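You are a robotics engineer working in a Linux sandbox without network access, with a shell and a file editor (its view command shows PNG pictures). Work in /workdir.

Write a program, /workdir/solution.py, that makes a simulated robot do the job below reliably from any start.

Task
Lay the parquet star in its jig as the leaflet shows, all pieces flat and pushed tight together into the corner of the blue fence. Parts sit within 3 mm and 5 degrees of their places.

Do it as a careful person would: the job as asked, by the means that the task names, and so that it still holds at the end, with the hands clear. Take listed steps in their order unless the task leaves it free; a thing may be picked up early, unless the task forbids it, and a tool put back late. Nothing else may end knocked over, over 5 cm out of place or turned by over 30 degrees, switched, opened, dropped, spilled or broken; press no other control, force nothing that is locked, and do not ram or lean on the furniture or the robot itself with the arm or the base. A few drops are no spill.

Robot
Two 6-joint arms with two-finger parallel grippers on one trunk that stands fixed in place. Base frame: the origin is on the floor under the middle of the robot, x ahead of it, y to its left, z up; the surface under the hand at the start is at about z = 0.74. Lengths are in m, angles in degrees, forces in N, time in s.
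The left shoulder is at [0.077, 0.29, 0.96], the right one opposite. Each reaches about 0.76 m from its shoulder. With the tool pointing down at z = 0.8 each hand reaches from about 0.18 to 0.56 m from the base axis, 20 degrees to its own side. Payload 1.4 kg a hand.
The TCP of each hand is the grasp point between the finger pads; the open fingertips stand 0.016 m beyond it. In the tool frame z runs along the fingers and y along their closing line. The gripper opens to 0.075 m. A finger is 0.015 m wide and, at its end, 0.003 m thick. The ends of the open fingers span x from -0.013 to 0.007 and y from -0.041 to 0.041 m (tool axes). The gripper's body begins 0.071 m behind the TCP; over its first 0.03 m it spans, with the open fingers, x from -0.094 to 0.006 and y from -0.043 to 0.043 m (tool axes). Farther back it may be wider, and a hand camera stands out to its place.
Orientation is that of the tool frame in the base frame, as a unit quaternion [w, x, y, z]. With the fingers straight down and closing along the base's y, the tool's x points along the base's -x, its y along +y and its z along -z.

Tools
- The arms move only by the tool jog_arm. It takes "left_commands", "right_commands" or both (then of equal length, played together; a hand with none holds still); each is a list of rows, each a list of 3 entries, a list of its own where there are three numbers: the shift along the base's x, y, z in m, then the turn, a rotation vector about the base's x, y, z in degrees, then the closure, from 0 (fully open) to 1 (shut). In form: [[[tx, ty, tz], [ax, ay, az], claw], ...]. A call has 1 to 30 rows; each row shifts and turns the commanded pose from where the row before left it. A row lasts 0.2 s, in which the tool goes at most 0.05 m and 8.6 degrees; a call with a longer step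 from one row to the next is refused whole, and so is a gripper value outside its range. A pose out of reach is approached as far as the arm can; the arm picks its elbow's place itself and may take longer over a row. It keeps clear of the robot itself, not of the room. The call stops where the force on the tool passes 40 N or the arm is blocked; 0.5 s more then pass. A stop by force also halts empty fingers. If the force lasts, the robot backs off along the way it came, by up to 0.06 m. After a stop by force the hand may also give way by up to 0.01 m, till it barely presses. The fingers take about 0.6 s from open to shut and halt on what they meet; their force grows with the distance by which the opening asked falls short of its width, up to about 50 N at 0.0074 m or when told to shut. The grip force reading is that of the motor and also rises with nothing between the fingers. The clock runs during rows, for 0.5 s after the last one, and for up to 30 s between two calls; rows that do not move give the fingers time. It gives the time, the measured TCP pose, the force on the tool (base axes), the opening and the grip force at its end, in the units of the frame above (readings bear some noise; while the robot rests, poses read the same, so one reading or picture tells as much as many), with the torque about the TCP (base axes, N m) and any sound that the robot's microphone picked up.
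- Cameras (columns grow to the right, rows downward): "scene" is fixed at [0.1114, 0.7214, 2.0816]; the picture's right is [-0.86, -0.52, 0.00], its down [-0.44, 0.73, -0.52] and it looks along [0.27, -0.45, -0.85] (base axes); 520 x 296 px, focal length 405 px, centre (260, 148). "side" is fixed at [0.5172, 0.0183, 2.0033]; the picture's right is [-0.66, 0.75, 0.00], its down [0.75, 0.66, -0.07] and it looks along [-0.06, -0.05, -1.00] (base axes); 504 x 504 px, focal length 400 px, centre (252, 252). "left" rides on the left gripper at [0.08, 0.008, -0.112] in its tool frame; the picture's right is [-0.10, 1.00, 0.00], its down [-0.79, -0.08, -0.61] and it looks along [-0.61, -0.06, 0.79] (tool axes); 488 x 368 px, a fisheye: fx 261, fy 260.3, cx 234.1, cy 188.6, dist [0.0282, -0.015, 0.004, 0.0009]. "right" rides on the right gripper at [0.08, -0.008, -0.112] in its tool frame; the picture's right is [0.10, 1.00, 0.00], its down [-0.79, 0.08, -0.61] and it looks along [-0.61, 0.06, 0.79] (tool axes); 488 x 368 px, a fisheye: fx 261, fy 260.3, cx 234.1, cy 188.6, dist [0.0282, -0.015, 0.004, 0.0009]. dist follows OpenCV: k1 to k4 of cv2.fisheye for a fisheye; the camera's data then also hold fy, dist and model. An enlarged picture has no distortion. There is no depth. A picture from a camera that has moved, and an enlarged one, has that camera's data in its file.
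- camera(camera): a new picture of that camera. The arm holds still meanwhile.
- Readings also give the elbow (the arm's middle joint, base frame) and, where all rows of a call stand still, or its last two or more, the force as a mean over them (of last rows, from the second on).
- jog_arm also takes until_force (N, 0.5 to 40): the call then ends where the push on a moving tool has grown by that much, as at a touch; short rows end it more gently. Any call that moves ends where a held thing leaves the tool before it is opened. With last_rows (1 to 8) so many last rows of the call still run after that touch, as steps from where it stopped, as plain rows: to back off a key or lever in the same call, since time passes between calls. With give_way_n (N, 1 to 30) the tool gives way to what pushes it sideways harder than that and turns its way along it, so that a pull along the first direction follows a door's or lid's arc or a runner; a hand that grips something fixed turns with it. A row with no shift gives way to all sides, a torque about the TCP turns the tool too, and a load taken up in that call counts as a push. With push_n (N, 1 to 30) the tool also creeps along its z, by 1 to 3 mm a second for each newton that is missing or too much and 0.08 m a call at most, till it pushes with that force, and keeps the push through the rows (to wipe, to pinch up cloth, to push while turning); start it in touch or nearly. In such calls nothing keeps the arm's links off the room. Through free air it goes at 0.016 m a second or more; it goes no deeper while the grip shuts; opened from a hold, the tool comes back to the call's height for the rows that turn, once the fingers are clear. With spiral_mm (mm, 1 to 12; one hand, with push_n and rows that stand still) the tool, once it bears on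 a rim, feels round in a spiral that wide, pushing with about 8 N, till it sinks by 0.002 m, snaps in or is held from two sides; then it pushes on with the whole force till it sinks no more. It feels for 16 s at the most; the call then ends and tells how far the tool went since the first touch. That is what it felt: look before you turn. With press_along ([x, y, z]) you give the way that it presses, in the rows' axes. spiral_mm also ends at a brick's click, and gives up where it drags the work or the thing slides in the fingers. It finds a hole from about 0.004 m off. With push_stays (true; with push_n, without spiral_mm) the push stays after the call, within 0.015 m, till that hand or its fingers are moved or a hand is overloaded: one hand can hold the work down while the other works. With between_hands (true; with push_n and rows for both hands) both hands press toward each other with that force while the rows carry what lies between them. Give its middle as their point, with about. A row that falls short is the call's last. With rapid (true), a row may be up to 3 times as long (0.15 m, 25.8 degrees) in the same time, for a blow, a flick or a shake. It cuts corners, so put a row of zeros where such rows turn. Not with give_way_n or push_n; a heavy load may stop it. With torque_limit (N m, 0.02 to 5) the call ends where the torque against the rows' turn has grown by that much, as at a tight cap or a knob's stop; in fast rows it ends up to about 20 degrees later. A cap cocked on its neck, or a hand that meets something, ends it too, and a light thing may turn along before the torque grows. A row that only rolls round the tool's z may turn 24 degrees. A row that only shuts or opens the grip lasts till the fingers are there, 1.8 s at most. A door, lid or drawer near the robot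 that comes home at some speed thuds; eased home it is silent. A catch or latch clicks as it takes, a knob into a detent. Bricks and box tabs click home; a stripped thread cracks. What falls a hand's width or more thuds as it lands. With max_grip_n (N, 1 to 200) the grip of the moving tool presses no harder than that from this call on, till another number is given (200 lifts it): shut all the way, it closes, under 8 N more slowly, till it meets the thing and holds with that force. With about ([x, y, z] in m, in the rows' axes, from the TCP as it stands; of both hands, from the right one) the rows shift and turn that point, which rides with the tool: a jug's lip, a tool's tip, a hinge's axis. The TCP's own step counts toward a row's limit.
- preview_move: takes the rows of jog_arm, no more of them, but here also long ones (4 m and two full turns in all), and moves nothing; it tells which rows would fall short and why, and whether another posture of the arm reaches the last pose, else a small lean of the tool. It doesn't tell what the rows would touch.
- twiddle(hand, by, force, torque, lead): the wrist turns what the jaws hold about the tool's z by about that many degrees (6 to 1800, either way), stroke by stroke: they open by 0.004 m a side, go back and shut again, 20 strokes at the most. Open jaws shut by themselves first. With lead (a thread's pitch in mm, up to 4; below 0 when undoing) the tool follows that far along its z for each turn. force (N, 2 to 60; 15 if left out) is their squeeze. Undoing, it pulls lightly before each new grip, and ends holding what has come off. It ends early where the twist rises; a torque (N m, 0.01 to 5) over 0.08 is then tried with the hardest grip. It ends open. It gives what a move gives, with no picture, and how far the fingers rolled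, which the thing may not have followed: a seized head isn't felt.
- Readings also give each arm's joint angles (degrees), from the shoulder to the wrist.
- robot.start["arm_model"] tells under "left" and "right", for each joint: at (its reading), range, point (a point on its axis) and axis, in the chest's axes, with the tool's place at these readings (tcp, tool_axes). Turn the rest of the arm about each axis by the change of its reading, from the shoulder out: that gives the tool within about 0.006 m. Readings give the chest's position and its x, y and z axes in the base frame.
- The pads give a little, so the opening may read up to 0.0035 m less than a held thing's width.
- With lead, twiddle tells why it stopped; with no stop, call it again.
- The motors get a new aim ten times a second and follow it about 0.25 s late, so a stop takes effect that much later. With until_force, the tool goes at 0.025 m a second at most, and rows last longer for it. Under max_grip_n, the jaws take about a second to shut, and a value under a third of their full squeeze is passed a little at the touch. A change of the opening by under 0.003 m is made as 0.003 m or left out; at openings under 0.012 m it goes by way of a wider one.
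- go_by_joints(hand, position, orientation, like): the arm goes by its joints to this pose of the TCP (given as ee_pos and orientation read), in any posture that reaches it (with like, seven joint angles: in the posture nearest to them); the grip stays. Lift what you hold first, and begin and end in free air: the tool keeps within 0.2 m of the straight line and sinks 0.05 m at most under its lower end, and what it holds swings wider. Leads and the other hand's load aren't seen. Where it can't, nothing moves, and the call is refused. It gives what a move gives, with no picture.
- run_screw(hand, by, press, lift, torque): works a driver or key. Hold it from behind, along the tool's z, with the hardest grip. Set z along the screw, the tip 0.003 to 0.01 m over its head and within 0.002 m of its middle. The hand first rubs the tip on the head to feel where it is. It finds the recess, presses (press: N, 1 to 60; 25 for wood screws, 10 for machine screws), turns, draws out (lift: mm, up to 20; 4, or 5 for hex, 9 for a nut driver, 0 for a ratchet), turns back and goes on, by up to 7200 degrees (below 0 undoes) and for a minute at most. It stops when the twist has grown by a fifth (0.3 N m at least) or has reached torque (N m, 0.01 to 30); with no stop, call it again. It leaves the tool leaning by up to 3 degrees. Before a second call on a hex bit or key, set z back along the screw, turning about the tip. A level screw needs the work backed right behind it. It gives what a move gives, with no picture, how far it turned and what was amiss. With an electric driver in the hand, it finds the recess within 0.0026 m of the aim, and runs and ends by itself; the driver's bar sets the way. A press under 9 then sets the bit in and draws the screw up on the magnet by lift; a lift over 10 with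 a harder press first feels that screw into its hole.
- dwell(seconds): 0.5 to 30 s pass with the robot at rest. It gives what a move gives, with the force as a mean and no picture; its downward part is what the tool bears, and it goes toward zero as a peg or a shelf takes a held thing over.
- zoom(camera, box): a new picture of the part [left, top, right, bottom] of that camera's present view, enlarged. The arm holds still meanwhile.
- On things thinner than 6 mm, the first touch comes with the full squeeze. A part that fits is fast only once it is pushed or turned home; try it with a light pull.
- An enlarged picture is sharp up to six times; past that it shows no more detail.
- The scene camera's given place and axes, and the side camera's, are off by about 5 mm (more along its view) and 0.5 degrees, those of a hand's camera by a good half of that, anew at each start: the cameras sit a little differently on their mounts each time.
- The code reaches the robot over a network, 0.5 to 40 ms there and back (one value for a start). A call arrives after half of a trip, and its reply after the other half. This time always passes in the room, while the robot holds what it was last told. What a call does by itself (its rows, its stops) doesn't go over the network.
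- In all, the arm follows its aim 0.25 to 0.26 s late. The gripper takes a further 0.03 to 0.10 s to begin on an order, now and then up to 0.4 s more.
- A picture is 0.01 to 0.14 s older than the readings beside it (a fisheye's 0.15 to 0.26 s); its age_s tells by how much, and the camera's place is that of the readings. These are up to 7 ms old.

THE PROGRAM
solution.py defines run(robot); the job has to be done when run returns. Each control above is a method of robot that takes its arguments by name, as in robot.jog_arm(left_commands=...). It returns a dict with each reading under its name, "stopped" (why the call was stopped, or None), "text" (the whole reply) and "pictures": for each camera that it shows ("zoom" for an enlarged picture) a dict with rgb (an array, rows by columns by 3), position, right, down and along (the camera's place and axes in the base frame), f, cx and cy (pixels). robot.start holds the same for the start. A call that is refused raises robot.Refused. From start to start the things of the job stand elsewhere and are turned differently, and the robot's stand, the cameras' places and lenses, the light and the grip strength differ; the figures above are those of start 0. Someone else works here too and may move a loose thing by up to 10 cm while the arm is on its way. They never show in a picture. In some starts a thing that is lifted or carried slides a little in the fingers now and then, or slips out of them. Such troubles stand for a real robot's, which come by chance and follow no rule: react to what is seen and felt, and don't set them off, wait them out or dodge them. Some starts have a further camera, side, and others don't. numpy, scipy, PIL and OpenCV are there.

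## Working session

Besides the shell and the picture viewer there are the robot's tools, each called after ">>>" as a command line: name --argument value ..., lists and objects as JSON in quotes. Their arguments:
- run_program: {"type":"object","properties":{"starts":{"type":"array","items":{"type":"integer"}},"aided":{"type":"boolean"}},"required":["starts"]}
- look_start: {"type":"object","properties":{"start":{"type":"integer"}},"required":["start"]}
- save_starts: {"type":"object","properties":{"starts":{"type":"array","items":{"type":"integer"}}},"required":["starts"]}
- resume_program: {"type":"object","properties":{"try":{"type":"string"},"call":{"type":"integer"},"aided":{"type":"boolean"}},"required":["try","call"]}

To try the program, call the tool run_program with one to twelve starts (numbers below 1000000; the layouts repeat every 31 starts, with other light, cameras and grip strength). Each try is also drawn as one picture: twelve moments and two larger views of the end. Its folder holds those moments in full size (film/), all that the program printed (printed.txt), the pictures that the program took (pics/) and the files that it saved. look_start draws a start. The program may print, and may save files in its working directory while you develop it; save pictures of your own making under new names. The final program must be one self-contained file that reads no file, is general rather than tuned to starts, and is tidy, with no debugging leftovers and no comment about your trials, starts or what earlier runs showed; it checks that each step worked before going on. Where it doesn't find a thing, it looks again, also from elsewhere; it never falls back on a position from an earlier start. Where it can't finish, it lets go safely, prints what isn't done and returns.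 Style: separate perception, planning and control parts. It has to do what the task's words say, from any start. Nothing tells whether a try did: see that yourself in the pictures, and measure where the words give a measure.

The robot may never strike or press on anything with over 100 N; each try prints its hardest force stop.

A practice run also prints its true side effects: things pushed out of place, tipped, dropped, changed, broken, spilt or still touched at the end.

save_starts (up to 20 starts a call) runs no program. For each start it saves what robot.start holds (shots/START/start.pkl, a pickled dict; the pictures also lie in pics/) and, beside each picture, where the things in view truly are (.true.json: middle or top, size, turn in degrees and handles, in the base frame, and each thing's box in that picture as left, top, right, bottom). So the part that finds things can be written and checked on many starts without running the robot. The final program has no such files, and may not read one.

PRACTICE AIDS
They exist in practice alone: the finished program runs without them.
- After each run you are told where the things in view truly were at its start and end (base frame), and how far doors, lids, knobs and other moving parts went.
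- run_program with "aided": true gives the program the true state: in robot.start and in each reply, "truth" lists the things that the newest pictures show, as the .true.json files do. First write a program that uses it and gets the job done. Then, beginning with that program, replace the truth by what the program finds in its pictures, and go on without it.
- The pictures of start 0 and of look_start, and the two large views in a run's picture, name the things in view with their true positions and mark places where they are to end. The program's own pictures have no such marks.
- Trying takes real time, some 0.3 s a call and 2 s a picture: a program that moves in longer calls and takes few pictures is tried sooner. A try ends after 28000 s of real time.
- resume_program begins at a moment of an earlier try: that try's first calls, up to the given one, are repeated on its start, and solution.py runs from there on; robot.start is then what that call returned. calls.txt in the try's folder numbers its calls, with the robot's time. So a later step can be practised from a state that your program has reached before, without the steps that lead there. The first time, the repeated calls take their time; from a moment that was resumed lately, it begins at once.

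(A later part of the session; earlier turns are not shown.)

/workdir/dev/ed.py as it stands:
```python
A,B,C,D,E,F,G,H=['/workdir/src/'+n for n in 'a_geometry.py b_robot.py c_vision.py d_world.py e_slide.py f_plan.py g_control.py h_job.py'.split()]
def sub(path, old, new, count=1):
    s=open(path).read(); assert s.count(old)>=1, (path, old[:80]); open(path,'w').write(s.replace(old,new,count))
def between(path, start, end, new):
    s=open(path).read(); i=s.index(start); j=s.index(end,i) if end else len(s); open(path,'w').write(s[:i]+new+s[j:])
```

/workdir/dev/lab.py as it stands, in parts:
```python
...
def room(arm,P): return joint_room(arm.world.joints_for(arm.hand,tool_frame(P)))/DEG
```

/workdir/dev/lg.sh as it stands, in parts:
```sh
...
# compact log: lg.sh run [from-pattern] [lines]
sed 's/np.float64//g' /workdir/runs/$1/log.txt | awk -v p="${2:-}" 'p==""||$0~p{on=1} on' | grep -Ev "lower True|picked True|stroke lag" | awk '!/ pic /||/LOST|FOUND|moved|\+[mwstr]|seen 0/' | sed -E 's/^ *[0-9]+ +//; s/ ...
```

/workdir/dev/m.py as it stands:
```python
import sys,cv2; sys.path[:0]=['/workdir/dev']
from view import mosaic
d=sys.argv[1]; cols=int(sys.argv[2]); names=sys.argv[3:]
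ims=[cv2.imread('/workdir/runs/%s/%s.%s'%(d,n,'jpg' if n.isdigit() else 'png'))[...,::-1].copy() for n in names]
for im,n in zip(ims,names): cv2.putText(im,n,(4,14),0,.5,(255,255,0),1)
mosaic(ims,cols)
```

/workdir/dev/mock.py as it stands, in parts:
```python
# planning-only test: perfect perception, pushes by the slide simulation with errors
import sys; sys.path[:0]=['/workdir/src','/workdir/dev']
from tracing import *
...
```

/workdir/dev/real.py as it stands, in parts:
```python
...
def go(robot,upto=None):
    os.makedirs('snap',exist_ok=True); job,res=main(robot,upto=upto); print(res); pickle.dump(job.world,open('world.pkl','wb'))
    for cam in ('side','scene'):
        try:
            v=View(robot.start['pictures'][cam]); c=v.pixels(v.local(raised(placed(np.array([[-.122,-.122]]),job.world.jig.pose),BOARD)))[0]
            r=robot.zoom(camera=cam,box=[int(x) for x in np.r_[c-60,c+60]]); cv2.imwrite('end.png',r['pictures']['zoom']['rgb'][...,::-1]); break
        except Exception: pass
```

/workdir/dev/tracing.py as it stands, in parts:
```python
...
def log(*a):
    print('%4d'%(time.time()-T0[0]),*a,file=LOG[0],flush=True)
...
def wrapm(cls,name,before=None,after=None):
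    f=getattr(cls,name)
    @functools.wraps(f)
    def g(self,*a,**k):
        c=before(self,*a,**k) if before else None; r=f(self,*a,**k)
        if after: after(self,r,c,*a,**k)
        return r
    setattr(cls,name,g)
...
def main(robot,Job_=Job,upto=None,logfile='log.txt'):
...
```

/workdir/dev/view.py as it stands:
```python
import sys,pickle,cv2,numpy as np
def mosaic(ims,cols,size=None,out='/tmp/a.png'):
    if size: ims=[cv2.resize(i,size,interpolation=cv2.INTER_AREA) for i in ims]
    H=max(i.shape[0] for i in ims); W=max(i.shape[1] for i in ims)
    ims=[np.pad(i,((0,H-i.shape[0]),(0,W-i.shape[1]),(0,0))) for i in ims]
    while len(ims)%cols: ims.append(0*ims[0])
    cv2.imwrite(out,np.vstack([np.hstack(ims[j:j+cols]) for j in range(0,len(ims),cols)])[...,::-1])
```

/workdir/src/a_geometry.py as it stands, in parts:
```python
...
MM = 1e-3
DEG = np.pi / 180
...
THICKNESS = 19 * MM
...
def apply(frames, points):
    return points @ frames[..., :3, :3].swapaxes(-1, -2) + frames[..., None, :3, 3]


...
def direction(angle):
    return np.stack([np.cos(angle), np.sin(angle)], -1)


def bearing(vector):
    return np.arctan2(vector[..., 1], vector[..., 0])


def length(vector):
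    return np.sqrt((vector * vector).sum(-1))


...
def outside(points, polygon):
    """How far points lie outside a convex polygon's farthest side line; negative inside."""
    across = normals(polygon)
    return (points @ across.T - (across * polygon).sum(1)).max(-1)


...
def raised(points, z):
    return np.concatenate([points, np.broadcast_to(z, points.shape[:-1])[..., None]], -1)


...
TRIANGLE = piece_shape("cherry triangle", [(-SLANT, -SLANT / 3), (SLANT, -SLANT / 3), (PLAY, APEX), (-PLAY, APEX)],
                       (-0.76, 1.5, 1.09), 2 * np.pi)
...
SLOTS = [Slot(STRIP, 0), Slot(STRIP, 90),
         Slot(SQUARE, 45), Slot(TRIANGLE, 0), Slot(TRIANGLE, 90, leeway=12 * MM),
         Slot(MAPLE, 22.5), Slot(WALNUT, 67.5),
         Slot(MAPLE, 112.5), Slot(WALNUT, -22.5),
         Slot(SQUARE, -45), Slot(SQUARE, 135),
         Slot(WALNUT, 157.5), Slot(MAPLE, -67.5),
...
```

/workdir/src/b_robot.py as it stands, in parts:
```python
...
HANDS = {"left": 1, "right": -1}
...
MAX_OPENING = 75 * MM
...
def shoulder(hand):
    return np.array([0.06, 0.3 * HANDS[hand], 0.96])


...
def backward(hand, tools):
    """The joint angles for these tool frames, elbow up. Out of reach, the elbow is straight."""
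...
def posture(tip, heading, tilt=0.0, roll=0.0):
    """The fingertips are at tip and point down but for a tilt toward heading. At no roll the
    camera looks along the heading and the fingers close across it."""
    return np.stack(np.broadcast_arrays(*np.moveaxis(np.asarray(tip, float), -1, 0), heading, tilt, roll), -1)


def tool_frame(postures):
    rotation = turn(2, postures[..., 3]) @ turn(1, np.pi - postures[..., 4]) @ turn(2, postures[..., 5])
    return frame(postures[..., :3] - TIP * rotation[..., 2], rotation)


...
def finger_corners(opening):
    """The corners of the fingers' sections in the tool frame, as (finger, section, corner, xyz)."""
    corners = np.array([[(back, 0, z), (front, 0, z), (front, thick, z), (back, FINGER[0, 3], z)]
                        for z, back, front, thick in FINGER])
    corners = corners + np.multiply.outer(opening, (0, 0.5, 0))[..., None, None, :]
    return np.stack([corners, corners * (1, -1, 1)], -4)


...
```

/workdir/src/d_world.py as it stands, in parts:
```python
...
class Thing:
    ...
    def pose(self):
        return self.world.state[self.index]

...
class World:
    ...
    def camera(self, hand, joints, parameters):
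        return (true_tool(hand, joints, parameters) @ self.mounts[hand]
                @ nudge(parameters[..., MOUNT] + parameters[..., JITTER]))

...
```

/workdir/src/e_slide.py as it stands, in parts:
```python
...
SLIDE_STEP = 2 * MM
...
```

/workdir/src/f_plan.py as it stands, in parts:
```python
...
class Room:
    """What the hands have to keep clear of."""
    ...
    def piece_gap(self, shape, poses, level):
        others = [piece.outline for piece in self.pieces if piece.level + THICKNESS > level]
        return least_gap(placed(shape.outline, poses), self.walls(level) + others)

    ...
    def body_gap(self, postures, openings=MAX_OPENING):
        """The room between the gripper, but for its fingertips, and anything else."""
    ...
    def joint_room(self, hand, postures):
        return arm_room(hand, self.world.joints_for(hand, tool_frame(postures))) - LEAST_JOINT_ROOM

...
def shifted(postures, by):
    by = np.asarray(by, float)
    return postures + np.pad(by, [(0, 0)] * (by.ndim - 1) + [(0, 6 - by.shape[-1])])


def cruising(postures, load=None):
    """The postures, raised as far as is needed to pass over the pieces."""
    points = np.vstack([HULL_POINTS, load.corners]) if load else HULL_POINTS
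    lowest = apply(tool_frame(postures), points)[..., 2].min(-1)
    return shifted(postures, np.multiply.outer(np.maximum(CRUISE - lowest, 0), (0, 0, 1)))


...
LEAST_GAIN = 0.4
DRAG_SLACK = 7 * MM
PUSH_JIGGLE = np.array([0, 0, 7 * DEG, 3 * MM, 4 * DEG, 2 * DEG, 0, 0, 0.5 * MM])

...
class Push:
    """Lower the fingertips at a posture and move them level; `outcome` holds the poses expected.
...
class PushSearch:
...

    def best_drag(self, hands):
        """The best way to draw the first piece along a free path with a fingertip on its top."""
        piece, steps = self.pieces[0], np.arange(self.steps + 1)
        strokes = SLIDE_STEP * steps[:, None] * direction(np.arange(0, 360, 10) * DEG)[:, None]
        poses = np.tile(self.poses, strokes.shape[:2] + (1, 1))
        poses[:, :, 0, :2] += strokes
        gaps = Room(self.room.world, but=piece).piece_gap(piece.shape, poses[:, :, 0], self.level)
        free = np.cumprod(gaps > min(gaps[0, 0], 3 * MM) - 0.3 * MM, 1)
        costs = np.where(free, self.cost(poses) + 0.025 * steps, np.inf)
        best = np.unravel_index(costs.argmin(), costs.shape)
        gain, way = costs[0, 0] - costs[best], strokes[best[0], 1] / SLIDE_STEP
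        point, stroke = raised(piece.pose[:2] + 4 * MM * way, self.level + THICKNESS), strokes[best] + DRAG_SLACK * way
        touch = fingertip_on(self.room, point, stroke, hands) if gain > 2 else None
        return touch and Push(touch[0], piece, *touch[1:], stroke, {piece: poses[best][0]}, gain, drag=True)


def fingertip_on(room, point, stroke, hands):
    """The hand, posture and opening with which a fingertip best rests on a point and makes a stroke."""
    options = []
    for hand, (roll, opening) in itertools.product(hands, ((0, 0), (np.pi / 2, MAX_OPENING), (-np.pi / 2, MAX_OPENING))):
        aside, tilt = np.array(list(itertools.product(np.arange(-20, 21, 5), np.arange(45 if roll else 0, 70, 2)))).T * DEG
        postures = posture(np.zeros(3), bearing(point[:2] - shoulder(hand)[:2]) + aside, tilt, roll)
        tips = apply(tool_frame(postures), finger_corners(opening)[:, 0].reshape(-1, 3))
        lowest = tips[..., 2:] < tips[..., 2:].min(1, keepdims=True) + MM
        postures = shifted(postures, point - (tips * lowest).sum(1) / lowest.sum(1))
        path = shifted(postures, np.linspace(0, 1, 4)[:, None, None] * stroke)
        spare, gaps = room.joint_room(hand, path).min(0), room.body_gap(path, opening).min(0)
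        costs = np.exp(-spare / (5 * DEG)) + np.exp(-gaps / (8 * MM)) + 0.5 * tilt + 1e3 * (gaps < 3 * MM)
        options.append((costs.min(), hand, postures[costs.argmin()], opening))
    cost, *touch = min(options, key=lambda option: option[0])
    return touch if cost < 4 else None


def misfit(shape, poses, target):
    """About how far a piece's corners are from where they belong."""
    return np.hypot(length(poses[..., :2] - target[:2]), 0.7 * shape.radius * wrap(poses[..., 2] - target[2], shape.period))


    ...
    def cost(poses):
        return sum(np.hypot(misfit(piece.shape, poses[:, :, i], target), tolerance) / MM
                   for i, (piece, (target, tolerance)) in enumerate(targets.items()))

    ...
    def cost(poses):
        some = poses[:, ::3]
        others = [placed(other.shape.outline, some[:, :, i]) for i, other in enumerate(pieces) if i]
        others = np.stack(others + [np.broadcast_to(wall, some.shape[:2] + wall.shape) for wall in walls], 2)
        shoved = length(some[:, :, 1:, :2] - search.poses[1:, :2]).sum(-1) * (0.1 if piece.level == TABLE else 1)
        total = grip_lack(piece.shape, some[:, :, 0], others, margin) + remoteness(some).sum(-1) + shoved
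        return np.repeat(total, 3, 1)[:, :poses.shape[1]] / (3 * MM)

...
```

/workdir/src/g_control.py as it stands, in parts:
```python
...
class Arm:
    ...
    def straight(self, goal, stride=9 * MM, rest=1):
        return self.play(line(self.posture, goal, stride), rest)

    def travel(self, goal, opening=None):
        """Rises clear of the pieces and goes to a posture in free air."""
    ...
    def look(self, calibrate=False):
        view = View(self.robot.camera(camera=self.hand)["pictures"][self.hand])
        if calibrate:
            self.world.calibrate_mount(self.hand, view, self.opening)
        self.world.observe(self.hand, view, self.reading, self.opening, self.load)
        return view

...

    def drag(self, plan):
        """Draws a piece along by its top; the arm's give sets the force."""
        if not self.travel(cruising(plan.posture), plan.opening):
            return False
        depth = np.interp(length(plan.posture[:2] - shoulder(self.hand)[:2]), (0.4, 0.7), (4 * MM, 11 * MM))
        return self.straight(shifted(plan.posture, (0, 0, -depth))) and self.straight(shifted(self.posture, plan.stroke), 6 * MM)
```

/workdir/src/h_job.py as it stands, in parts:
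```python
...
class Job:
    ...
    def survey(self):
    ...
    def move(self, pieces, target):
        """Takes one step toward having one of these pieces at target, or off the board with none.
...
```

```bash
cd /workdir; cat solution.py; cat > /tmp/e1.py <<'E'
import sys; sys.path[:0]=['/workdir/dev']
from ed import *
between(F,'''    def best_drag(self, hands):''','''def fingertip_on(''','''    def best_drag(self, hands):
        """The best way to draw the first piece along a free path with a fingertip on its top."""
        piece, steps, ways = self.pieces[0], np.arange(self.steps + 1), direction(np.arange(0, 360, 10) * DEG)
        poses = np.tile(self.poses, (len(ways), len(steps), 1, 1))
        poses[:, :, 0, :2] += SLIDE_STEP * steps[:, None] * ways[:, None]
        gaps = Room(self.room.world, but=piece).piece_gap(piece.shape, poses[:, :, 0], self.level)
        costs = np.where(np.cumprod(gaps > min(gaps[0, 0], 3 * MM) - 0.3 * MM, 1), self.cost(poses) + 0.025 * steps, np.inf)
        points, safety = drag_points(piece, ways, hands)
        gains = (costs[0, 0] - costs.min(1)) * safety
        for way in np.argsort(-gains)[:6]:
            step = costs[way].argmin()
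            stroke = (step * SLIDE_STEP + DRAG_SLACK) * ways[way]
            touch = gains[way] > 1 and fingertip_on(self.room, raised(points[way], self.level + THICKNESS), stroke, hands)
            if touch:
                return Push(touch[0], piece, *touch[1:], stroke, {piece: poses[way, step]}, gains[way], drag=True)
        return None


def drag_points(piece, ways, hands):
    """For each way the point of a top by which the piece follows without tipping, and how surely, from 0 to 1."""
    offsets = np.array(list(itertools.product(np.arange(-14, 15) * MM, repeat=2)))
    points = piece.pose[:2] + offsets
    reach = np.min([length(points - shoulder(hand)[:2]) for hand in hands], 0)
    inside = -np.maximum(outside(points, piece.outline), outside(points + TIPPING_LEAD * ways[:, None], piece.outline) - 2 * MM)
    safety = np.tanh(inside / (9 * MM)) - 2 * length(offsets) - np.maximum(reach - DRAG_REACH, 0) / (25 * MM)
    return points[safety.argmax(1)], np.maximum(safety.max(1), 0)


''')
sub(F,'DRAG_SLACK = 7 * MM\n','DRAG_SLACK, DRAG_REACH, TIPPING_LEAD = 7 * MM, 0.742, 13 * MM\n')
sub(F,'np.arange(45 if roll else 0, 70, 2)','np.arange(45 if roll else 0, 68, 2)')
between(G,'''    def drag(self, plan):''',None,'''    def drag(self, plan):
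        """Draws a piece along by its top; the arm's give sets the force."""
        planned_at = plan.piece.pose
        if not self.travel(cruising(plan.posture), plan.opening):
            return False
        self.look()
        touch = shifted(plan.posture, (plan.piece.pose - planned_at)[:2])
        depth = np.interp(length(touch[:2] - shoulder(self.hand)[:2]), (0.4, 0.7), (5 * MM, 15 * MM))
        if not (self.straight(cruising(touch)) and self.straight(shifted(touch, (0, 0, -depth)))):
            return False
        return self.straight(shifted(self.posture, plan.stroke), 6 * MM)
''')
E
python /tmp/e1.py
cat > solution.py <<'E'
import sys; sys.path[:0]=['/workdir/dev','/workdir/src']
import real
from real import *
K=[0]
def shot(a,r,c,g,stride=0,rest=1):
    if ON[0]:
        K[0]+=1; log('    shot',K[0],'lag',a.lag*1e3,'F',np.array(a.reply[a.hand+'_contact_force']),np.array(a.reply[a.hand+'_joint angles']))
        cv2.imwrite('h%d.png'%K[0],a.robot.camera(camera=a.hand)['pictures'][a.hand]['rgb'][...,::-1])
ON=[0]
wrapm(Arm,'straight',None,shot)
wrapm(Arm,'drag',lambda a,p:ON.__setitem__(0,1),lambda a,r,c,p:ON.__setitem__(0,0))
class J(Job):
    def do(self):
        self.survey()
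        p=max([p for p in self.world.pieces if p.present and p.shape is TRIANGLE],key=lambda p:min(length(p.pose[:2]-shoulder(h)[:2]) for h in HANDS))
        for _ in range(7):
            if self.move([p],SLOTS[3].pose) or not p.present: break
def run(robot):
    os.makedirs('snap',exist_ok=True); print(main(robot,J)[1])
E
```

```text
import sys; sys.path[:0]=['/workdir/dev','/workdir/src']
import real
from real import *
def run(robot):
    os.makedirs('snap',exist_ok=True); LOG[0]=open('log.txt','w'); job=Job(robot); job.survey(); W=job.world
    far=lambda p:min(length(p.pose[:2]-shoulder(h)[:2]) for h in HANDS)
    p=max([p for p in W.pieces if p.present],key=far); log('=====',nm(p),'%.0f'%(far(p)*1e3),len(W.pieces))
    slot=next(s for s in SLOTS if s.shape is p.shape)
    for k in range(10):
        if not p.present or job.move([p],slot.pose): break
    print(k,p.present)
```

>>> run_program --starts '[22,19]'

```text
start 22: the program ran to its end; ended at 77 s after 32 calls; force stops 0; side effects: none; picture: runs/025_start22/film.png
truly, at the start (base frame, m): maple diamond middle [0.249, 0.123, 0.749], turned -130.0 degrees; walnut diamond middle [0.25, -0.32, 0.749], turned 60.0 degrees; maple diamond middle [0.371, 0.107, 0.749], turned 176.0 degrees; walnut diamond middle [0.25, -0.195, 0.749], turned -71.0 degrees; maple diamond middle [0.274, -0.466, 0.749], turned 36.0 degrees; walnut diamond middle [0.243, 0.251, 0.749], turned -142.0 degrees; maple diamond middle [0.498, -0.591, 0.749], turned -161.0 degrees; walnut diamond middle [0.359, 0.229, 0.749], turned -101.0 degrees; oak square middle [0.409, 0.392, 0.749], turned -7.0 degrees; cherry triangle middle [0.787, 0.162, 0.749], turned -84.0 degrees; ash border strip middle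 [0.515, 0.205, 0.749], turned -90.0 degrees; oak square middle [0.411, -0.46, 0.749], turned 121.0 degrees; cherry triangle middle [0.662, -0.472, 0.749], turned -91.0 degrees; ash border strip middle [0.513, -0.408, 0.749], turned -84.0 degrees; oak square middle [0.446, 0.2, 0.749], turned 53.0 degrees; cherry triangle middle [0.316, 0.372, 0.749], turned 176.0 degrees
truly, at the end (base frame, m): maple diamond middle [0.249, 0.123, 0.749], turned -130.0 degrees; walnut diamond middle [0.25, -0.32, 0.749], turned 60.0 degrees; maple diamond middle [0.371, 0.107, 0.749], turned 176.0 degrees; walnut diamond middle [0.25, -0.195, 0.749], turned -71.0 degrees; maple diamond middle [0.274, -0.466, 0.749], turned 36.0 degrees; walnut diamond middle [0.243, 0.251, 0.749], turned -142.0 degrees; maple diamond middle [0.498, -0.591, 0.749], turned -161.0 degrees; walnut diamond middle [0.359, 0.229, 0.749], turned -101.0 degrees; oak square middle [0.409, 0.392, 0.749], turned -7.0 degrees; cherry triangle middle [0.787, 0.162, 0.749], turned -84.0 degrees; ash border strip middle [0.515, 0.205, 0.749], turned -90.0 degrees; oak square middle [0.411, -0.46, 0.749], turned 121.0 degrees; cherry triangle middle [0.662, -0.472, 0.749], turned -91.0 degrees; ash border strip middle [0.513, -0.408, 0.749], turned -84.0 degrees; oak square middle [0.446, 0.2, 0.749], turned 53.0 degrees; cherry triangle middle [0.316, 0.372, 0.749], turned 176.0 degrees
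CRASH h',lambda j,p:(count('push'),log('DRAG' if p.drag else 'PUSH',p.hand,nm(p.piece),ps(p.piece.pose),pp(p.posture),'open %.0f'%(p.opening*1e3),'by',(p.stroke*1e3).round(),'gain %.1f'%p.gain,'expect',ps(p.outcome[p.piece]))),
                                                                                                                                                                                                                      ~~^^^^^^^^^^^^^^^^^^^^
  File "/workdir/dev/tracing.py", line 17, in ps
    def ps(p): return '(%.0f,%.0f,%.0f)'%(p[0]*1e3,p[1]*1e3,wrap(p[2])/DEG)
                                                   ~^^^
IndexError: index 1 is out of bounds for axis 0 with size 1
 {'fetch': 1, 'push': 1} cpu 14 max err 0.0

start 19: the program ran to its end; ended at 136 s after 61 calls; force stops 0; side effects: none; picture: runs/025_start19/film.png
truly, at the start (base frame, m): maple diamond middle [0.345, 0.314, 0.749], turned 80.0 degrees; walnut diamond middle [0.34, -0.038, 0.749], turned -99.0 degrees; maple diamond middle [0.43, 0.353, 0.749], turned -86.0 degrees; walnut diamond middle [0.333, -0.177, 0.749], turned -108.0 degrees; maple diamond middle [0.327, -0.328, 0.749], turned 85.0 degrees; walnut diamond middle [0.334, 0.469, 0.749], turned 94.0 degrees; maple diamond middle [0.438, -0.294, 0.749], turned -100.0 degrees; walnut diamond middle [0.429, 0.484, 0.749], turned -81.0 degrees; oak square middle [0.533, 0.302, 0.749], turned -24.0 degrees; cherry triangle middle [0.788, 0.443, 0.749], turned -83.0 degrees; ash border strip middle [0.51, 0.638, 0.749], turned 10.0 degrees; oak square middle [0.525, -0.104, 0.749], turned -142.0 degrees; cherry triangle middle [0.527, -0.24, 0.749], turned -177.0 degrees; ash border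 strip middle [0.611, -0.228, 0.749], turned -93.0 degrees; oak square middle [0.513, 0.394, 0.749], turned 99.0 degrees; cherry triangle middle [0.521, 0.532, 0.749], turned -10.0 degrees
truly, at the end (base frame, m): maple diamond middle [0.345, 0.314, 0.749], turned 80.0 degrees; walnut diamond middle [0.34, -0.038, 0.749], turned -99.0 degrees; maple diamond middle [0.43, 0.353, 0.749], turned -86.0 degrees; walnut diamond middle [0.333, -0.177, 0.749], turned -108.0 degrees; maple diamond middle [0.327, -0.328, 0.749], turned 85.0 degrees; walnut diamond middle [0.334, 0.469, 0.749], turned 94.0 degrees; maple diamond middle [0.438, -0.294, 0.749], turned -100.0 degrees; walnut diamond middle [0.429, 0.484, 0.749], turned -81.0 degrees; oak square middle [0.533, 0.302, 0.749], turned -24.0 degrees; cherry triangle middle [0.788, 0.443, 0.749], turned -83.0 degrees; ash border strip middle [0.51, 0.638, 0.749], turned 10.0 degrees; oak square middle [0.525, -0.104, 0.749], turned -142.0 degrees; cherry triangle middle [0.527, -0.24, 0.749], turned -177.0 degrees; ash border strip middle [0.611, -0.228, 0.749], turned -93.0 degrees; oak square middle [0.513, 0.394, 0.749], turned 99.0 degrees; cherry triangle middle [0.521, 0.532, 0.749], turned -10.0 degrees
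CRASH h',lambda j,p:(count('push'),log('DRAG' if p.drag else 'PUSH',p.hand,nm(p.piece),ps(p.piece.pose),pp(p.posture),'open %.0f'%(p.opening*1e3),'by',(p.stroke*1e3).round(),'gain %.1f'%p.gain,'expect',ps(p.outcome[p.piece]))),
                                                                                                                                                                                                                      ~~^^^^^^^^^^^^^^^^^^^^
  File "/workdir/dev/tracing.py", line 17, in ps
    def ps(p): return '(%.0f,%.0f,%.0f)'%(p[0]*1e3,p[1]*1e3,wrap(p[2])/DEG)
                                                   ~^^^
IndexError: index 1 is out of bounds for axis 0 with size 1
 {'search': 1, 'fetch': 1, 'push': 1} cpu 20 max err 0.0
```

```bash
cd /workdir; sed -i 's/{piece: poses\[way, step\]}/{piece: poses[way, step, 0]}/' src/f_plan.py; cp solution.py dev/sol_far.py
cat > dev/build.py <<'E'
import glob,re
parts=[re.sub(r'^from \w+ import \*\n\n','',open(p).read()) for p in sorted(glob.glob('/workdir/src/[a-h]_*.py'))]
open('/workdir/solution.py','w').write('\n\n'.join(parts))
E
cat > dev/sol_dev.py <<'E'
import sys; sys.path[:0]=['/workdir/dev','/workdir/src']
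import real
def run(robot): real.go(robot)
E
```

```text
(no output)
```

>>> run_program --starts '[22,19]'

```text
start 22: the program ran to its end; ended at 248 s after 122 calls; force stops 0; side effects: none; picture: runs/026_start22/film.png
truly, at the start (base frame, m): maple diamond middle [0.249, 0.123, 0.749], turned -130.0 degrees; walnut diamond middle [0.25, -0.32, 0.749], turned 60.0 degrees; maple diamond middle [0.371, 0.107, 0.749], turned 176.0 degrees; walnut diamond middle [0.25, -0.195, 0.749], turned -71.0 degrees; maple diamond middle [0.274, -0.466, 0.749], turned 36.0 degrees; walnut diamond middle [0.243, 0.251, 0.749], turned -142.0 degrees; maple diamond middle [0.498, -0.591, 0.749], turned -161.0 degrees; walnut diamond middle [0.359, 0.229, 0.749], turned -101.0 degrees; oak square middle [0.409, 0.392, 0.749], turned -7.0 degrees; cherry triangle middle [0.787, 0.162, 0.749], turned -84.0 degrees; ash border strip middle [0.515, 0.205, 0.749], turned -90.0 degrees; oak square middle [0.411, -0.46, 0.749], turned 121.0 degrees; cherry triangle middle [0.662, -0.472, 0.749], turned -91.0 degrees; ash border strip middle [0.513, -0.408, 0.749], turned -84.0 degrees; oak square middle [0.446, 0.2, 0.749], turned 53.0 degrees; cherry triangle middle [0.316, 0.372, 0.749], turned 176.0 degrees
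truly, at the end (base frame, m): maple diamond middle [0.249, 0.123, 0.749], turned -130.0 degrees; walnut diamond middle [0.25, -0.32, 0.749], turned 60.0 degrees; maple diamond middle [0.371, 0.107, 0.749], turned 176.0 degrees; walnut diamond middle [0.25, -0.195, 0.749], turned -71.0 degrees; maple diamond middle [0.274, -0.466, 0.749], turned 36.0 degrees; walnut diamond middle [0.243, 0.251, 0.749], turned -142.0 degrees; maple diamond middle [0.498, -0.591, 0.749], turned -161.0 degrees; walnut diamond middle [0.359, 0.229, 0.749], turned -101.0 degrees; oak square middle [0.409, 0.392, 0.749], turned -7.0 degrees; cherry triangle middle [0.767, 0.174, 0.749], turned -84.0 degrees; ash border strip middle [0.515, 0.205, 0.749], turned -90.0 degrees; oak square middle [0.411, -0.46, 0.749], turned 121.0 degrees; cherry triangle middle [0.662, -0.472, 0.749], turned -91.0 degrees; ash border strip middle [0.513, -0.408, 0.749], turned -84.0 degrees; oak square middle [0.446, 0.2, 0.749], turned 53.0 degrees; cherry triangle middle [0.316, 0.372, 0.749], turned 176.0 degrees
DONE {'fetch': 7, 'push': 7} cpu 30 max err 0.0

start 19: the program ran to its end; ended at 146 s after 73 calls; force stops 0; side effects: none; picture: runs/026_start19/film.png
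truly, at the start (base frame, m): maple diamond middle [0.345, 0.314, 0.749], turned 80.0 degrees; walnut diamond middle [0.34, -0.038, 0.749], turned -99.0 degrees; maple diamond middle [0.43, 0.353, 0.749], turned -86.0 degrees; walnut diamond middle [0.333, -0.177, 0.749], turned -108.0 degrees; maple diamond middle [0.327, -0.328, 0.749], turned 85.0 degrees; walnut diamond middle [0.334, 0.469, 0.749], turned 94.0 degrees; maple diamond middle [0.438, -0.294, 0.749], turned -100.0 degrees; walnut diamond middle [0.429, 0.484, 0.749], turned -81.0 degrees; oak square middle [0.533, 0.302, 0.749], turned -24.0 degrees; cherry triangle middle [0.788, 0.443, 0.749], turned -83.0 degrees; ash border strip middle [0.51, 0.638, 0.749], turned 10.0 degrees; oak square middle [0.525, -0.104, 0.749], turned -142.0 degrees; cherry triangle middle [0.527, -0.24, 0.749], turned -177.0 degrees; ash border strip middle [0.611, -0.228, 0.749], turned -93.0 degrees; oak square middle [0.513, 0.394, 0.749], turned 99.0 degrees; cherry triangle middle [0.521, 0.532, 0.749], turned -10.0 degrees
truly, at the end (base frame, m): maple diamond middle [0.345, 0.314, 0.749], turned 80.0 degrees; walnut diamond middle [0.34, -0.038, 0.749], turned -99.0 degrees; maple diamond middle [0.43, 0.353, 0.749], turned -86.0 degrees; walnut diamond middle [0.333, -0.177, 0.749], turned -108.0 degrees; maple diamond middle [0.327, -0.328, 0.749], turned 85.0 degrees; walnut diamond middle [0.334, 0.469, 0.749], turned 94.0 degrees; maple diamond middle [0.438, -0.294, 0.749], turned -100.0 degrees; walnut diamond middle [0.429, 0.484, 0.749], turned -81.0 degrees; oak square middle [0.533, 0.302, 0.749], turned -24.0 degrees; cherry triangle middle [0.682, 0.435, 0.759], turned -85.0 degrees; ash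 border strip middle [0.51, 0.638, 0.749], turned 10.0 degrees; oak square middle [0.525, -0.104, 0.749], turned -142.0 degrees; cherry triangle middle [0.527, -0.24, 0.749], turned -177.0 degrees; ash border strip middle [0.611, -0.228, 0.749], turned -93.0 degrees; oak square middle [0.513, 0.394, 0.749], turned 99.0 degrees; cherry triangle middle [0.521, 0.532, 0.749], turned -10.0 degrees
DONE {'fetch': 3, 'push': 3} cpu 21 max err 0.0
```

```bash
cd /workdir; for s in 22 19; do sed 's/np.float64//g' runs/026_start$s/log.txt | awk '/fetch/{on=1} on' | grep -v "stroke lag" | sed -E 's/^ *[0-9]+ +//; s/([0-9]\.[0-9])[0-9]/\1/g; s/  +/ /g' | cut -c1-170 | head -30; echo; done; python dev/m.py 026_start22 3 h1 h2 h3 h4 h5 h6; cp /tmp/a.png /tmp/b.png; python dev/m.py 026_start19 3 h1 h2 h3 h4 h5 h6 h7 h8 h9
```

```text
fetch ['t3']
pic 15 l tip [-0.2 -0.0 0.8] seen 1 0.8 
DRAG left t3 (790,152,-84) (804,160,796 h-25 t67 r90) open 75 by [-70. 58.] gain 34.5 expect (726,206,-84)
pic 16 l tip [ 0.9 -2.0 0.5] seen 1 0.8 
shot 1 lag [-0.3 0.9 -1.8] F [ 4.7 -1.1 -0.5] [ 10.2 80.5 0. 42.2 -6.4 76.9 -98.5]
shot 2 lag [ 5.2 -0.0 15.9] F [-2.3 -0.2 4.9] [ 10.2 86.8 0. 37.6 -10.9 76.9 -98.7]
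shot 3 lag [ 0.2 0.5 -1.5] F [ 5.4 -1.6 -2.9] [ 5.2 67.6 0. 82. -33.2 72.3 -100.6]
pic 17 l tip [0.5 1.2 1.5] seen 1 0.9 t3 moved 87
pushed (797,156,-84) miss [ 71.0 -49.9] 0.2 | 
fetch ['t3']
pic 18 l tip [0.3 0.7 0.8] seen 1 0.9 
DRAG left t3 (797,155,-84) (811,163,796 h-25 t67 r90) open 75 by [-70. 58.] gain 21.0 expect (733,209,-84)
pic 19 l tip [ 0.1 2.0 -2.8] seen 1 0.6 
shot 4 lag [-1.7 2.4 -5.4] F [ 8.3 -0.4 -2.7] [ 10.4 81.8 0. 40.1 -5.4 76.9 -98.4]
shot 5 lag [ 5. 0.0 16.1] F [-1.9 0.5 5.8] [ 10.5 88.4 0. 34.6 -9.7 76.9 -98.6]
shot 6 lag [-0.9 0.2 -1.8] F [ 4.9 -1.8 -3.1] [ 5.6 67.8 0. 81.5 -32.7 72.6 -100.6]
pic 20 l tip [ 0.0 -1.7 1.7] seen 1 0.9 t3 moved 77
pushed (792,161,-84) miss [ 59.8 -47.8] 0.3 | 
fetch ['t3']
DRAG left t3 (792,161,-84) (810,165,796 h-25 t67 r90) open 75 by [-79. 46.] gain 33.3 expect (720,203,-84)
pic 21 l tip [ 0.7 0.4 -1.5] seen 1 0.8 t3 moved 5
shot 7 lag [-2.3 1.9 -6.1] F [ 8.4 -1.5 -2.6] [ 10.1 79.8 0. 44.4 -7.5 77.1 -98.2]
shot 8 lag [ 3.2 0.8 16.5] F [0.3 0.9 4.3] [ 10.1 85. 0. 41.6 -13.3 77.1 -98.6]
shot 9 lag [-1.7 1.5 -2.5] F [ 5.3 -0.9 -2. ] [ 6.7 65.6 0. 86.6 -35.7 74. -99.9]
pic 22 l tip [-0.0 -0.4 1.1] seen 1 0.9 t3 moved 82
pic 23 l tip [0.3 0.3 0.8] seen 1 0.9 
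pushed (791,160,-84) miss [ 71.0 -43.6] -0.4 | 
fetch ['t3']
pic 24 l tip [0.1 0.1 0.4] seen 1 0.9 
DRAG left t3 (791,159,-84) (807,165,796 h-25 t67 r90) open 75 by [-79. 46.] gain 34.9 expect (718,201,-84)

fetch ['t6']
pic 15 l tip [-0.2 0.3 1.0] seen 3 0.6 
DRAG left t6 (784,427,-83) (806,429,796 h25 t67 r-90) open 75 by [-90. -16.] gain 51.8 expect (701,412,-83)
pic 16 l tip [0.1 0.9 0.7] seen 1 0.6 
shot 1 lag [0.0 1.0 1.7] F [-6.9 -2. 1.7] [-10.6 79.6 0. 42.4 -7.4 103.9 90.3]
shot 2 lag [ 3.8 1.3 10.3] F [-6.3 -1.3 4.3] [-10.6 86.7 0. 36.7 -10.2 103.9 90.6]
shot 3 lag [4.1 1.2 9.6 ] F [ 4.5 0.7 -0.1] [-10.5 65.2 0. 86.4 -38.9 104. 90.3]
pic 17 l tip [-0.0 -1. -0.2] seen 0 0.0 
pic 18 l tip [-0.5 -2.5 1.0] seen 2 0.7 J0.8 LOST r5 0.7 t6 moved 83
pic 19 l tip [-0.9 2.1 -0.7] seen 1 0.6 
pushed (784,426,-84) miss [83.1 13.9] -1.0 | 
fetch ['t6']
pic 20 l tip [ 0.7 -1.1 0.9] seen 1 0.6 
DRAG left t6 (786,426,-84) (809,422,796 h-5 t67 r90) open 75 by [-86. -31.] gain 47.4 expect (707,398,-84)
pic 21 l tip [-0.4 2.9 3.5] seen 1 0.8 
shot 4 lag [-0.1 1.2 3. ] F [-7.8 -1.8 1.8] [ -10. 82. 0. 37.8 -5. 77.1 -100.1]
shot 5 lag [ 4.1 2.0 14.6] F [-6.3 -0.1 5.2] [ -10. 89.6 0. 30.9 -7.4 77. -100.5]
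shot 6 lag [-0.1 0.3 -0.8] F [ 5.1 2. -3.5] [ -8.1 66.6 0. 84.2 -35.6 78.4 -99.9]
pic 22 l tip [-0.9 -1.6 -2.5] seen 1 0.6 t6 moved 92
pic 23 l tip [0.2 0.0 0.4] seen 2 0.5 t6 moved 10
pushed (770,426,176) miss [62.8 28.2] -100.2 | 
fetch ['t6']
DRAG left t6 (770,426,176) (791,432,794 h25 t63 r-90) open 75 by [-91. 0.] gain 56.2 expect (686,426,176)
pic 24 l tip [0.0 0.0 0.1] seen 0 0.0 LOST t6 0.5
shot 7 lag [-0.7 -0.0 0.6] F [-6.2 -1.9 1.8] [-11.2 74.9 0. 49.1 -5. 103.7 91.3]
shot 8 lag [11.0 1.4 31.7] F [-5.6 -1.4 7.2] [-11.2 80.5 0. 45.5 -12.6 103.5 92.3]
shot 9 lag [14.2 0.2 33.6] F [5.7 0.4 2.2] [-13. 61.5 0. 89.2 -38.4 101.3 92.3]
pic 25 l tip [-0.3 -0.7 0.6] seen 2 0.8 
pic 26 l tip [-0. 0.2 -0.2] seen 0 0.0 
pic 27 l tip [ 0. 0.1 -0.1] seen 0 0.0 
```

View /tmp/b.png

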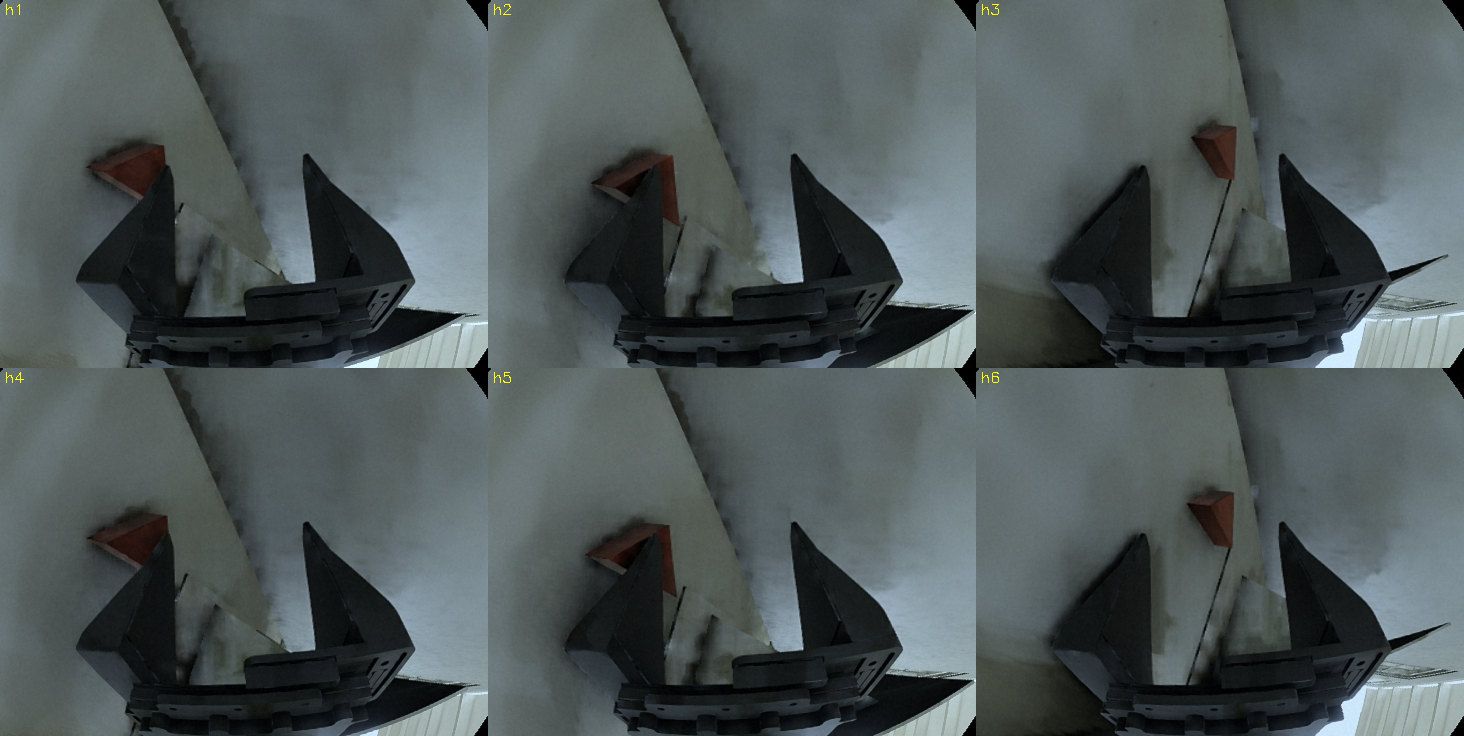

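View /tmp/a.png

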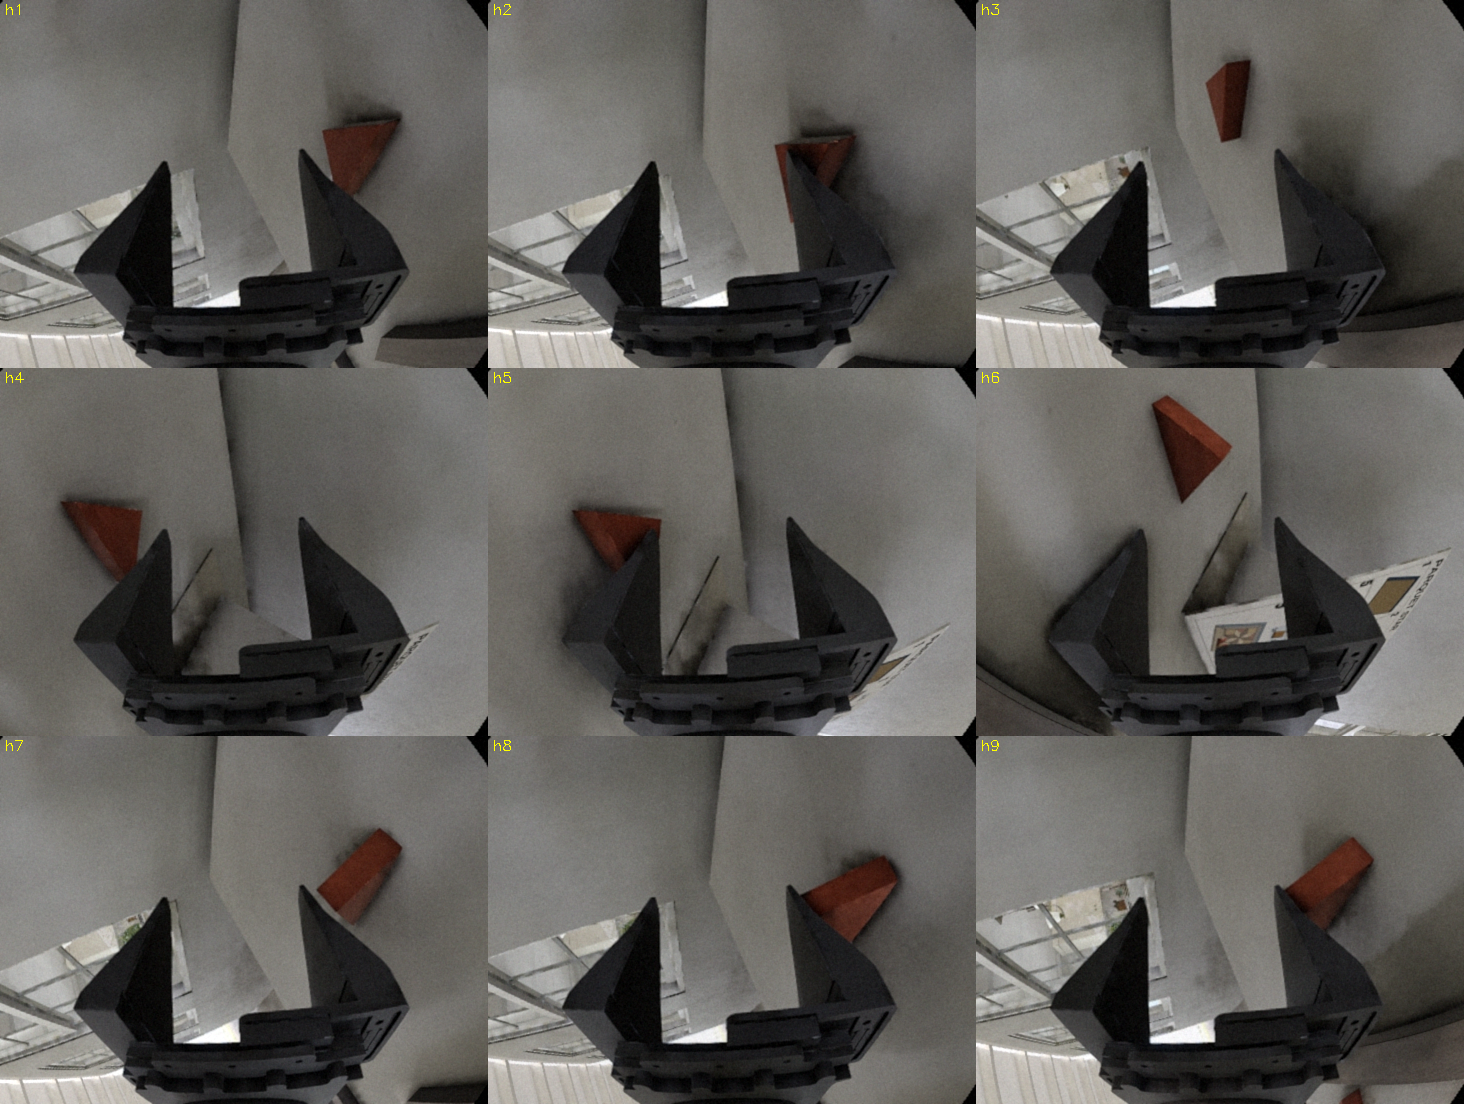

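```bash
cd /workdir; cat > /tmp/reach.py <<'E'
import sys; sys.path[:0]=['/workdir/src','/workdir/dev']
from tracing import *
hand='left'
for opening in (0,.075):
  for roll in (0,30,45,60,75,90,105):
    out=[]
    for tilt in (45,50,55,58,61,64):
        best=0
        for aside in range(-25,26,3):
            P=posture(np.zeros(3),aside*DEG,tilt*DEG,roll*DEG); T=tool_frame(P)
            c=apply(T,finger_corners(opening).reshape(-1,3)).reshape(2,4,4,3); tips=c[:,0].reshape(-1,3); low=tips[tips[:,2].argmin()]
            r=np.arange(.6,.8,.001); PP=shifted(P,raised(shoulder(hand)[:2]+np.outer(r,(1,0)),TABLE+THICKNESS)-low)
            ok=joint_room(backward(hand,tool_frame(PP)))>0
            if ok.any(): best=max(best,r[ok].max())
        rest=c[:,1:].reshape(-1,3)-low; slope=np.degrees(np.arctan2(rest[:,2],length(rest[:,:2]))).min()
        body=apply(T,BODY_POINTS)[:,2].min()-low[2]
        out.append('%3.0f(%2.0f,%3.0f)'%(best*1e3,slope,body*1e3))
    print(opening,roll,*out)
E
python /tmp/reach.py
```

```text
0 0 676(42, 20) 695(37,  6) 712(33, -8) 721(30,-16) 729(27,-24) 737(24,-32)
0 30 682(34, 22) 700(29,  8) 717(25, -5) 725(22,-13) 733(19,-21) 741(16,-29)
0 45 690(31, 23) 707(26, 16) 723(21,  4) 731(18, -4) 738(16,-11) 745(13,-19)
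0 60 699(29, 18) 715(24, 11) 730(19,  4) 737(16, -1) 744(13, -5) 750(10, -9)
0 75 709(27, 14) 724(22,  7) 737(17, -0) 744(14, -5) 750(11, -9) 755( 8,-13)
0 90 718(27, 14) 732(22,  6) 744(17, -1) 750(14, -6) 755(11,-10) 760( 8,-14)
0 105 720(21, -1) 734(18,-10) 745(15,-18) 751(12,-23) 755(10,-28) 759( 8,-33)
0.075 0 682(13, 20) 700(12,  6) 717(10, -8) 726(10,-16) 734( 9,-24) 742( 8,-32)
0.075 30 667(34, 35) 686(29, 23) 705(25, 10) 715(22,  3) 724(19, -5) 732(16,-12)
0.075 45 667(31, 42) 686(26, 37) 704(21, 26) 714(18, 19) 724(16, 12) 732(13,  5)
0.075 60 672(29, 41) 691(24, 35) 708(19, 30) 718(16, 27) 727(13, 23) 735(10, 20)
0.075 75 681(27, 40) 699(22, 35) 716(17, 29) 725(14, 26) 734(11, 23) 741( 8, 19)
0.075 90 693(27, 40) 710(22, 35) 726(17, 30) 734(14, 26) 742(11, 23) 748( 8, 19)
0.075 105 697(21, 24) 714(18, 18) 730(15, 11) 737(12,  7) 744(10,  3) 751( 8, -1)
```

```bash
cd /workdir; cat > /tmp/e1.py <<'E'
import sys; sys.path[:0]=['/workdir/dev']
from ed import *
between(F,'''def fingertip_on(''','''def misfit(''','''def fingertip_on(room, point, stroke, hands):
    """The hand, posture and opening with which a fingertip best rests on a point and makes a stroke.

    The finger has to stand steeply enough for its tip to touch before its slippery side does."""
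    options = []
    for hand, roll, opening in itertools.product(hands, (0, np.pi / 2, -np.pi / 2), (0, 35 * MM, MAX_OPENING)):
        aside, tilt = np.array(list(itertools.product(np.arange(-20, 21, 4), np.arange(40 if roll else 0, 61, 1.5)))).T * DEG
        postures = posture(np.zeros(3), bearing(point[:2] - shoulder(hand)[:2]) + aside, tilt, roll)
        tips = apply(tool_frame(postures), finger_corners(opening)[:, 0].reshape(-1, 3))
        lowest = tips[..., 2:] < tips[..., 2:].min(1, keepdims=True) + MM
        postures = shifted(postures, point - (tips * lowest).sum(1) / lowest.sum(1))
        path = shifted(postures, np.linspace(0, 1, 4)[:, None, None] * stroke)
        spare, gaps = room.joint_room(hand, path).min(0), room.body_gap(path, opening).min(0)
        costs = np.exp(-spare / (3 * DEG)) + np.exp(-gaps / (10 * MM)) + 1.5 * tilt**4 + 1e3 * ((gaps < 6 * MM) | (roll == 0 < opening))
        options.append((costs.min(), hand, postures[costs.argmin()], opening))
    cost, *touch = min(options, key=lambda option: option[0])
    return touch if cost < 6 else None


''')
sub(F,'7 * MM, 0.742, 13 * MM','7 * MM, 0.738, 13 * MM')
E
python /tmp/e1.py; cp dev/sol_far.py solution.py
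```

```text
(no output)
```

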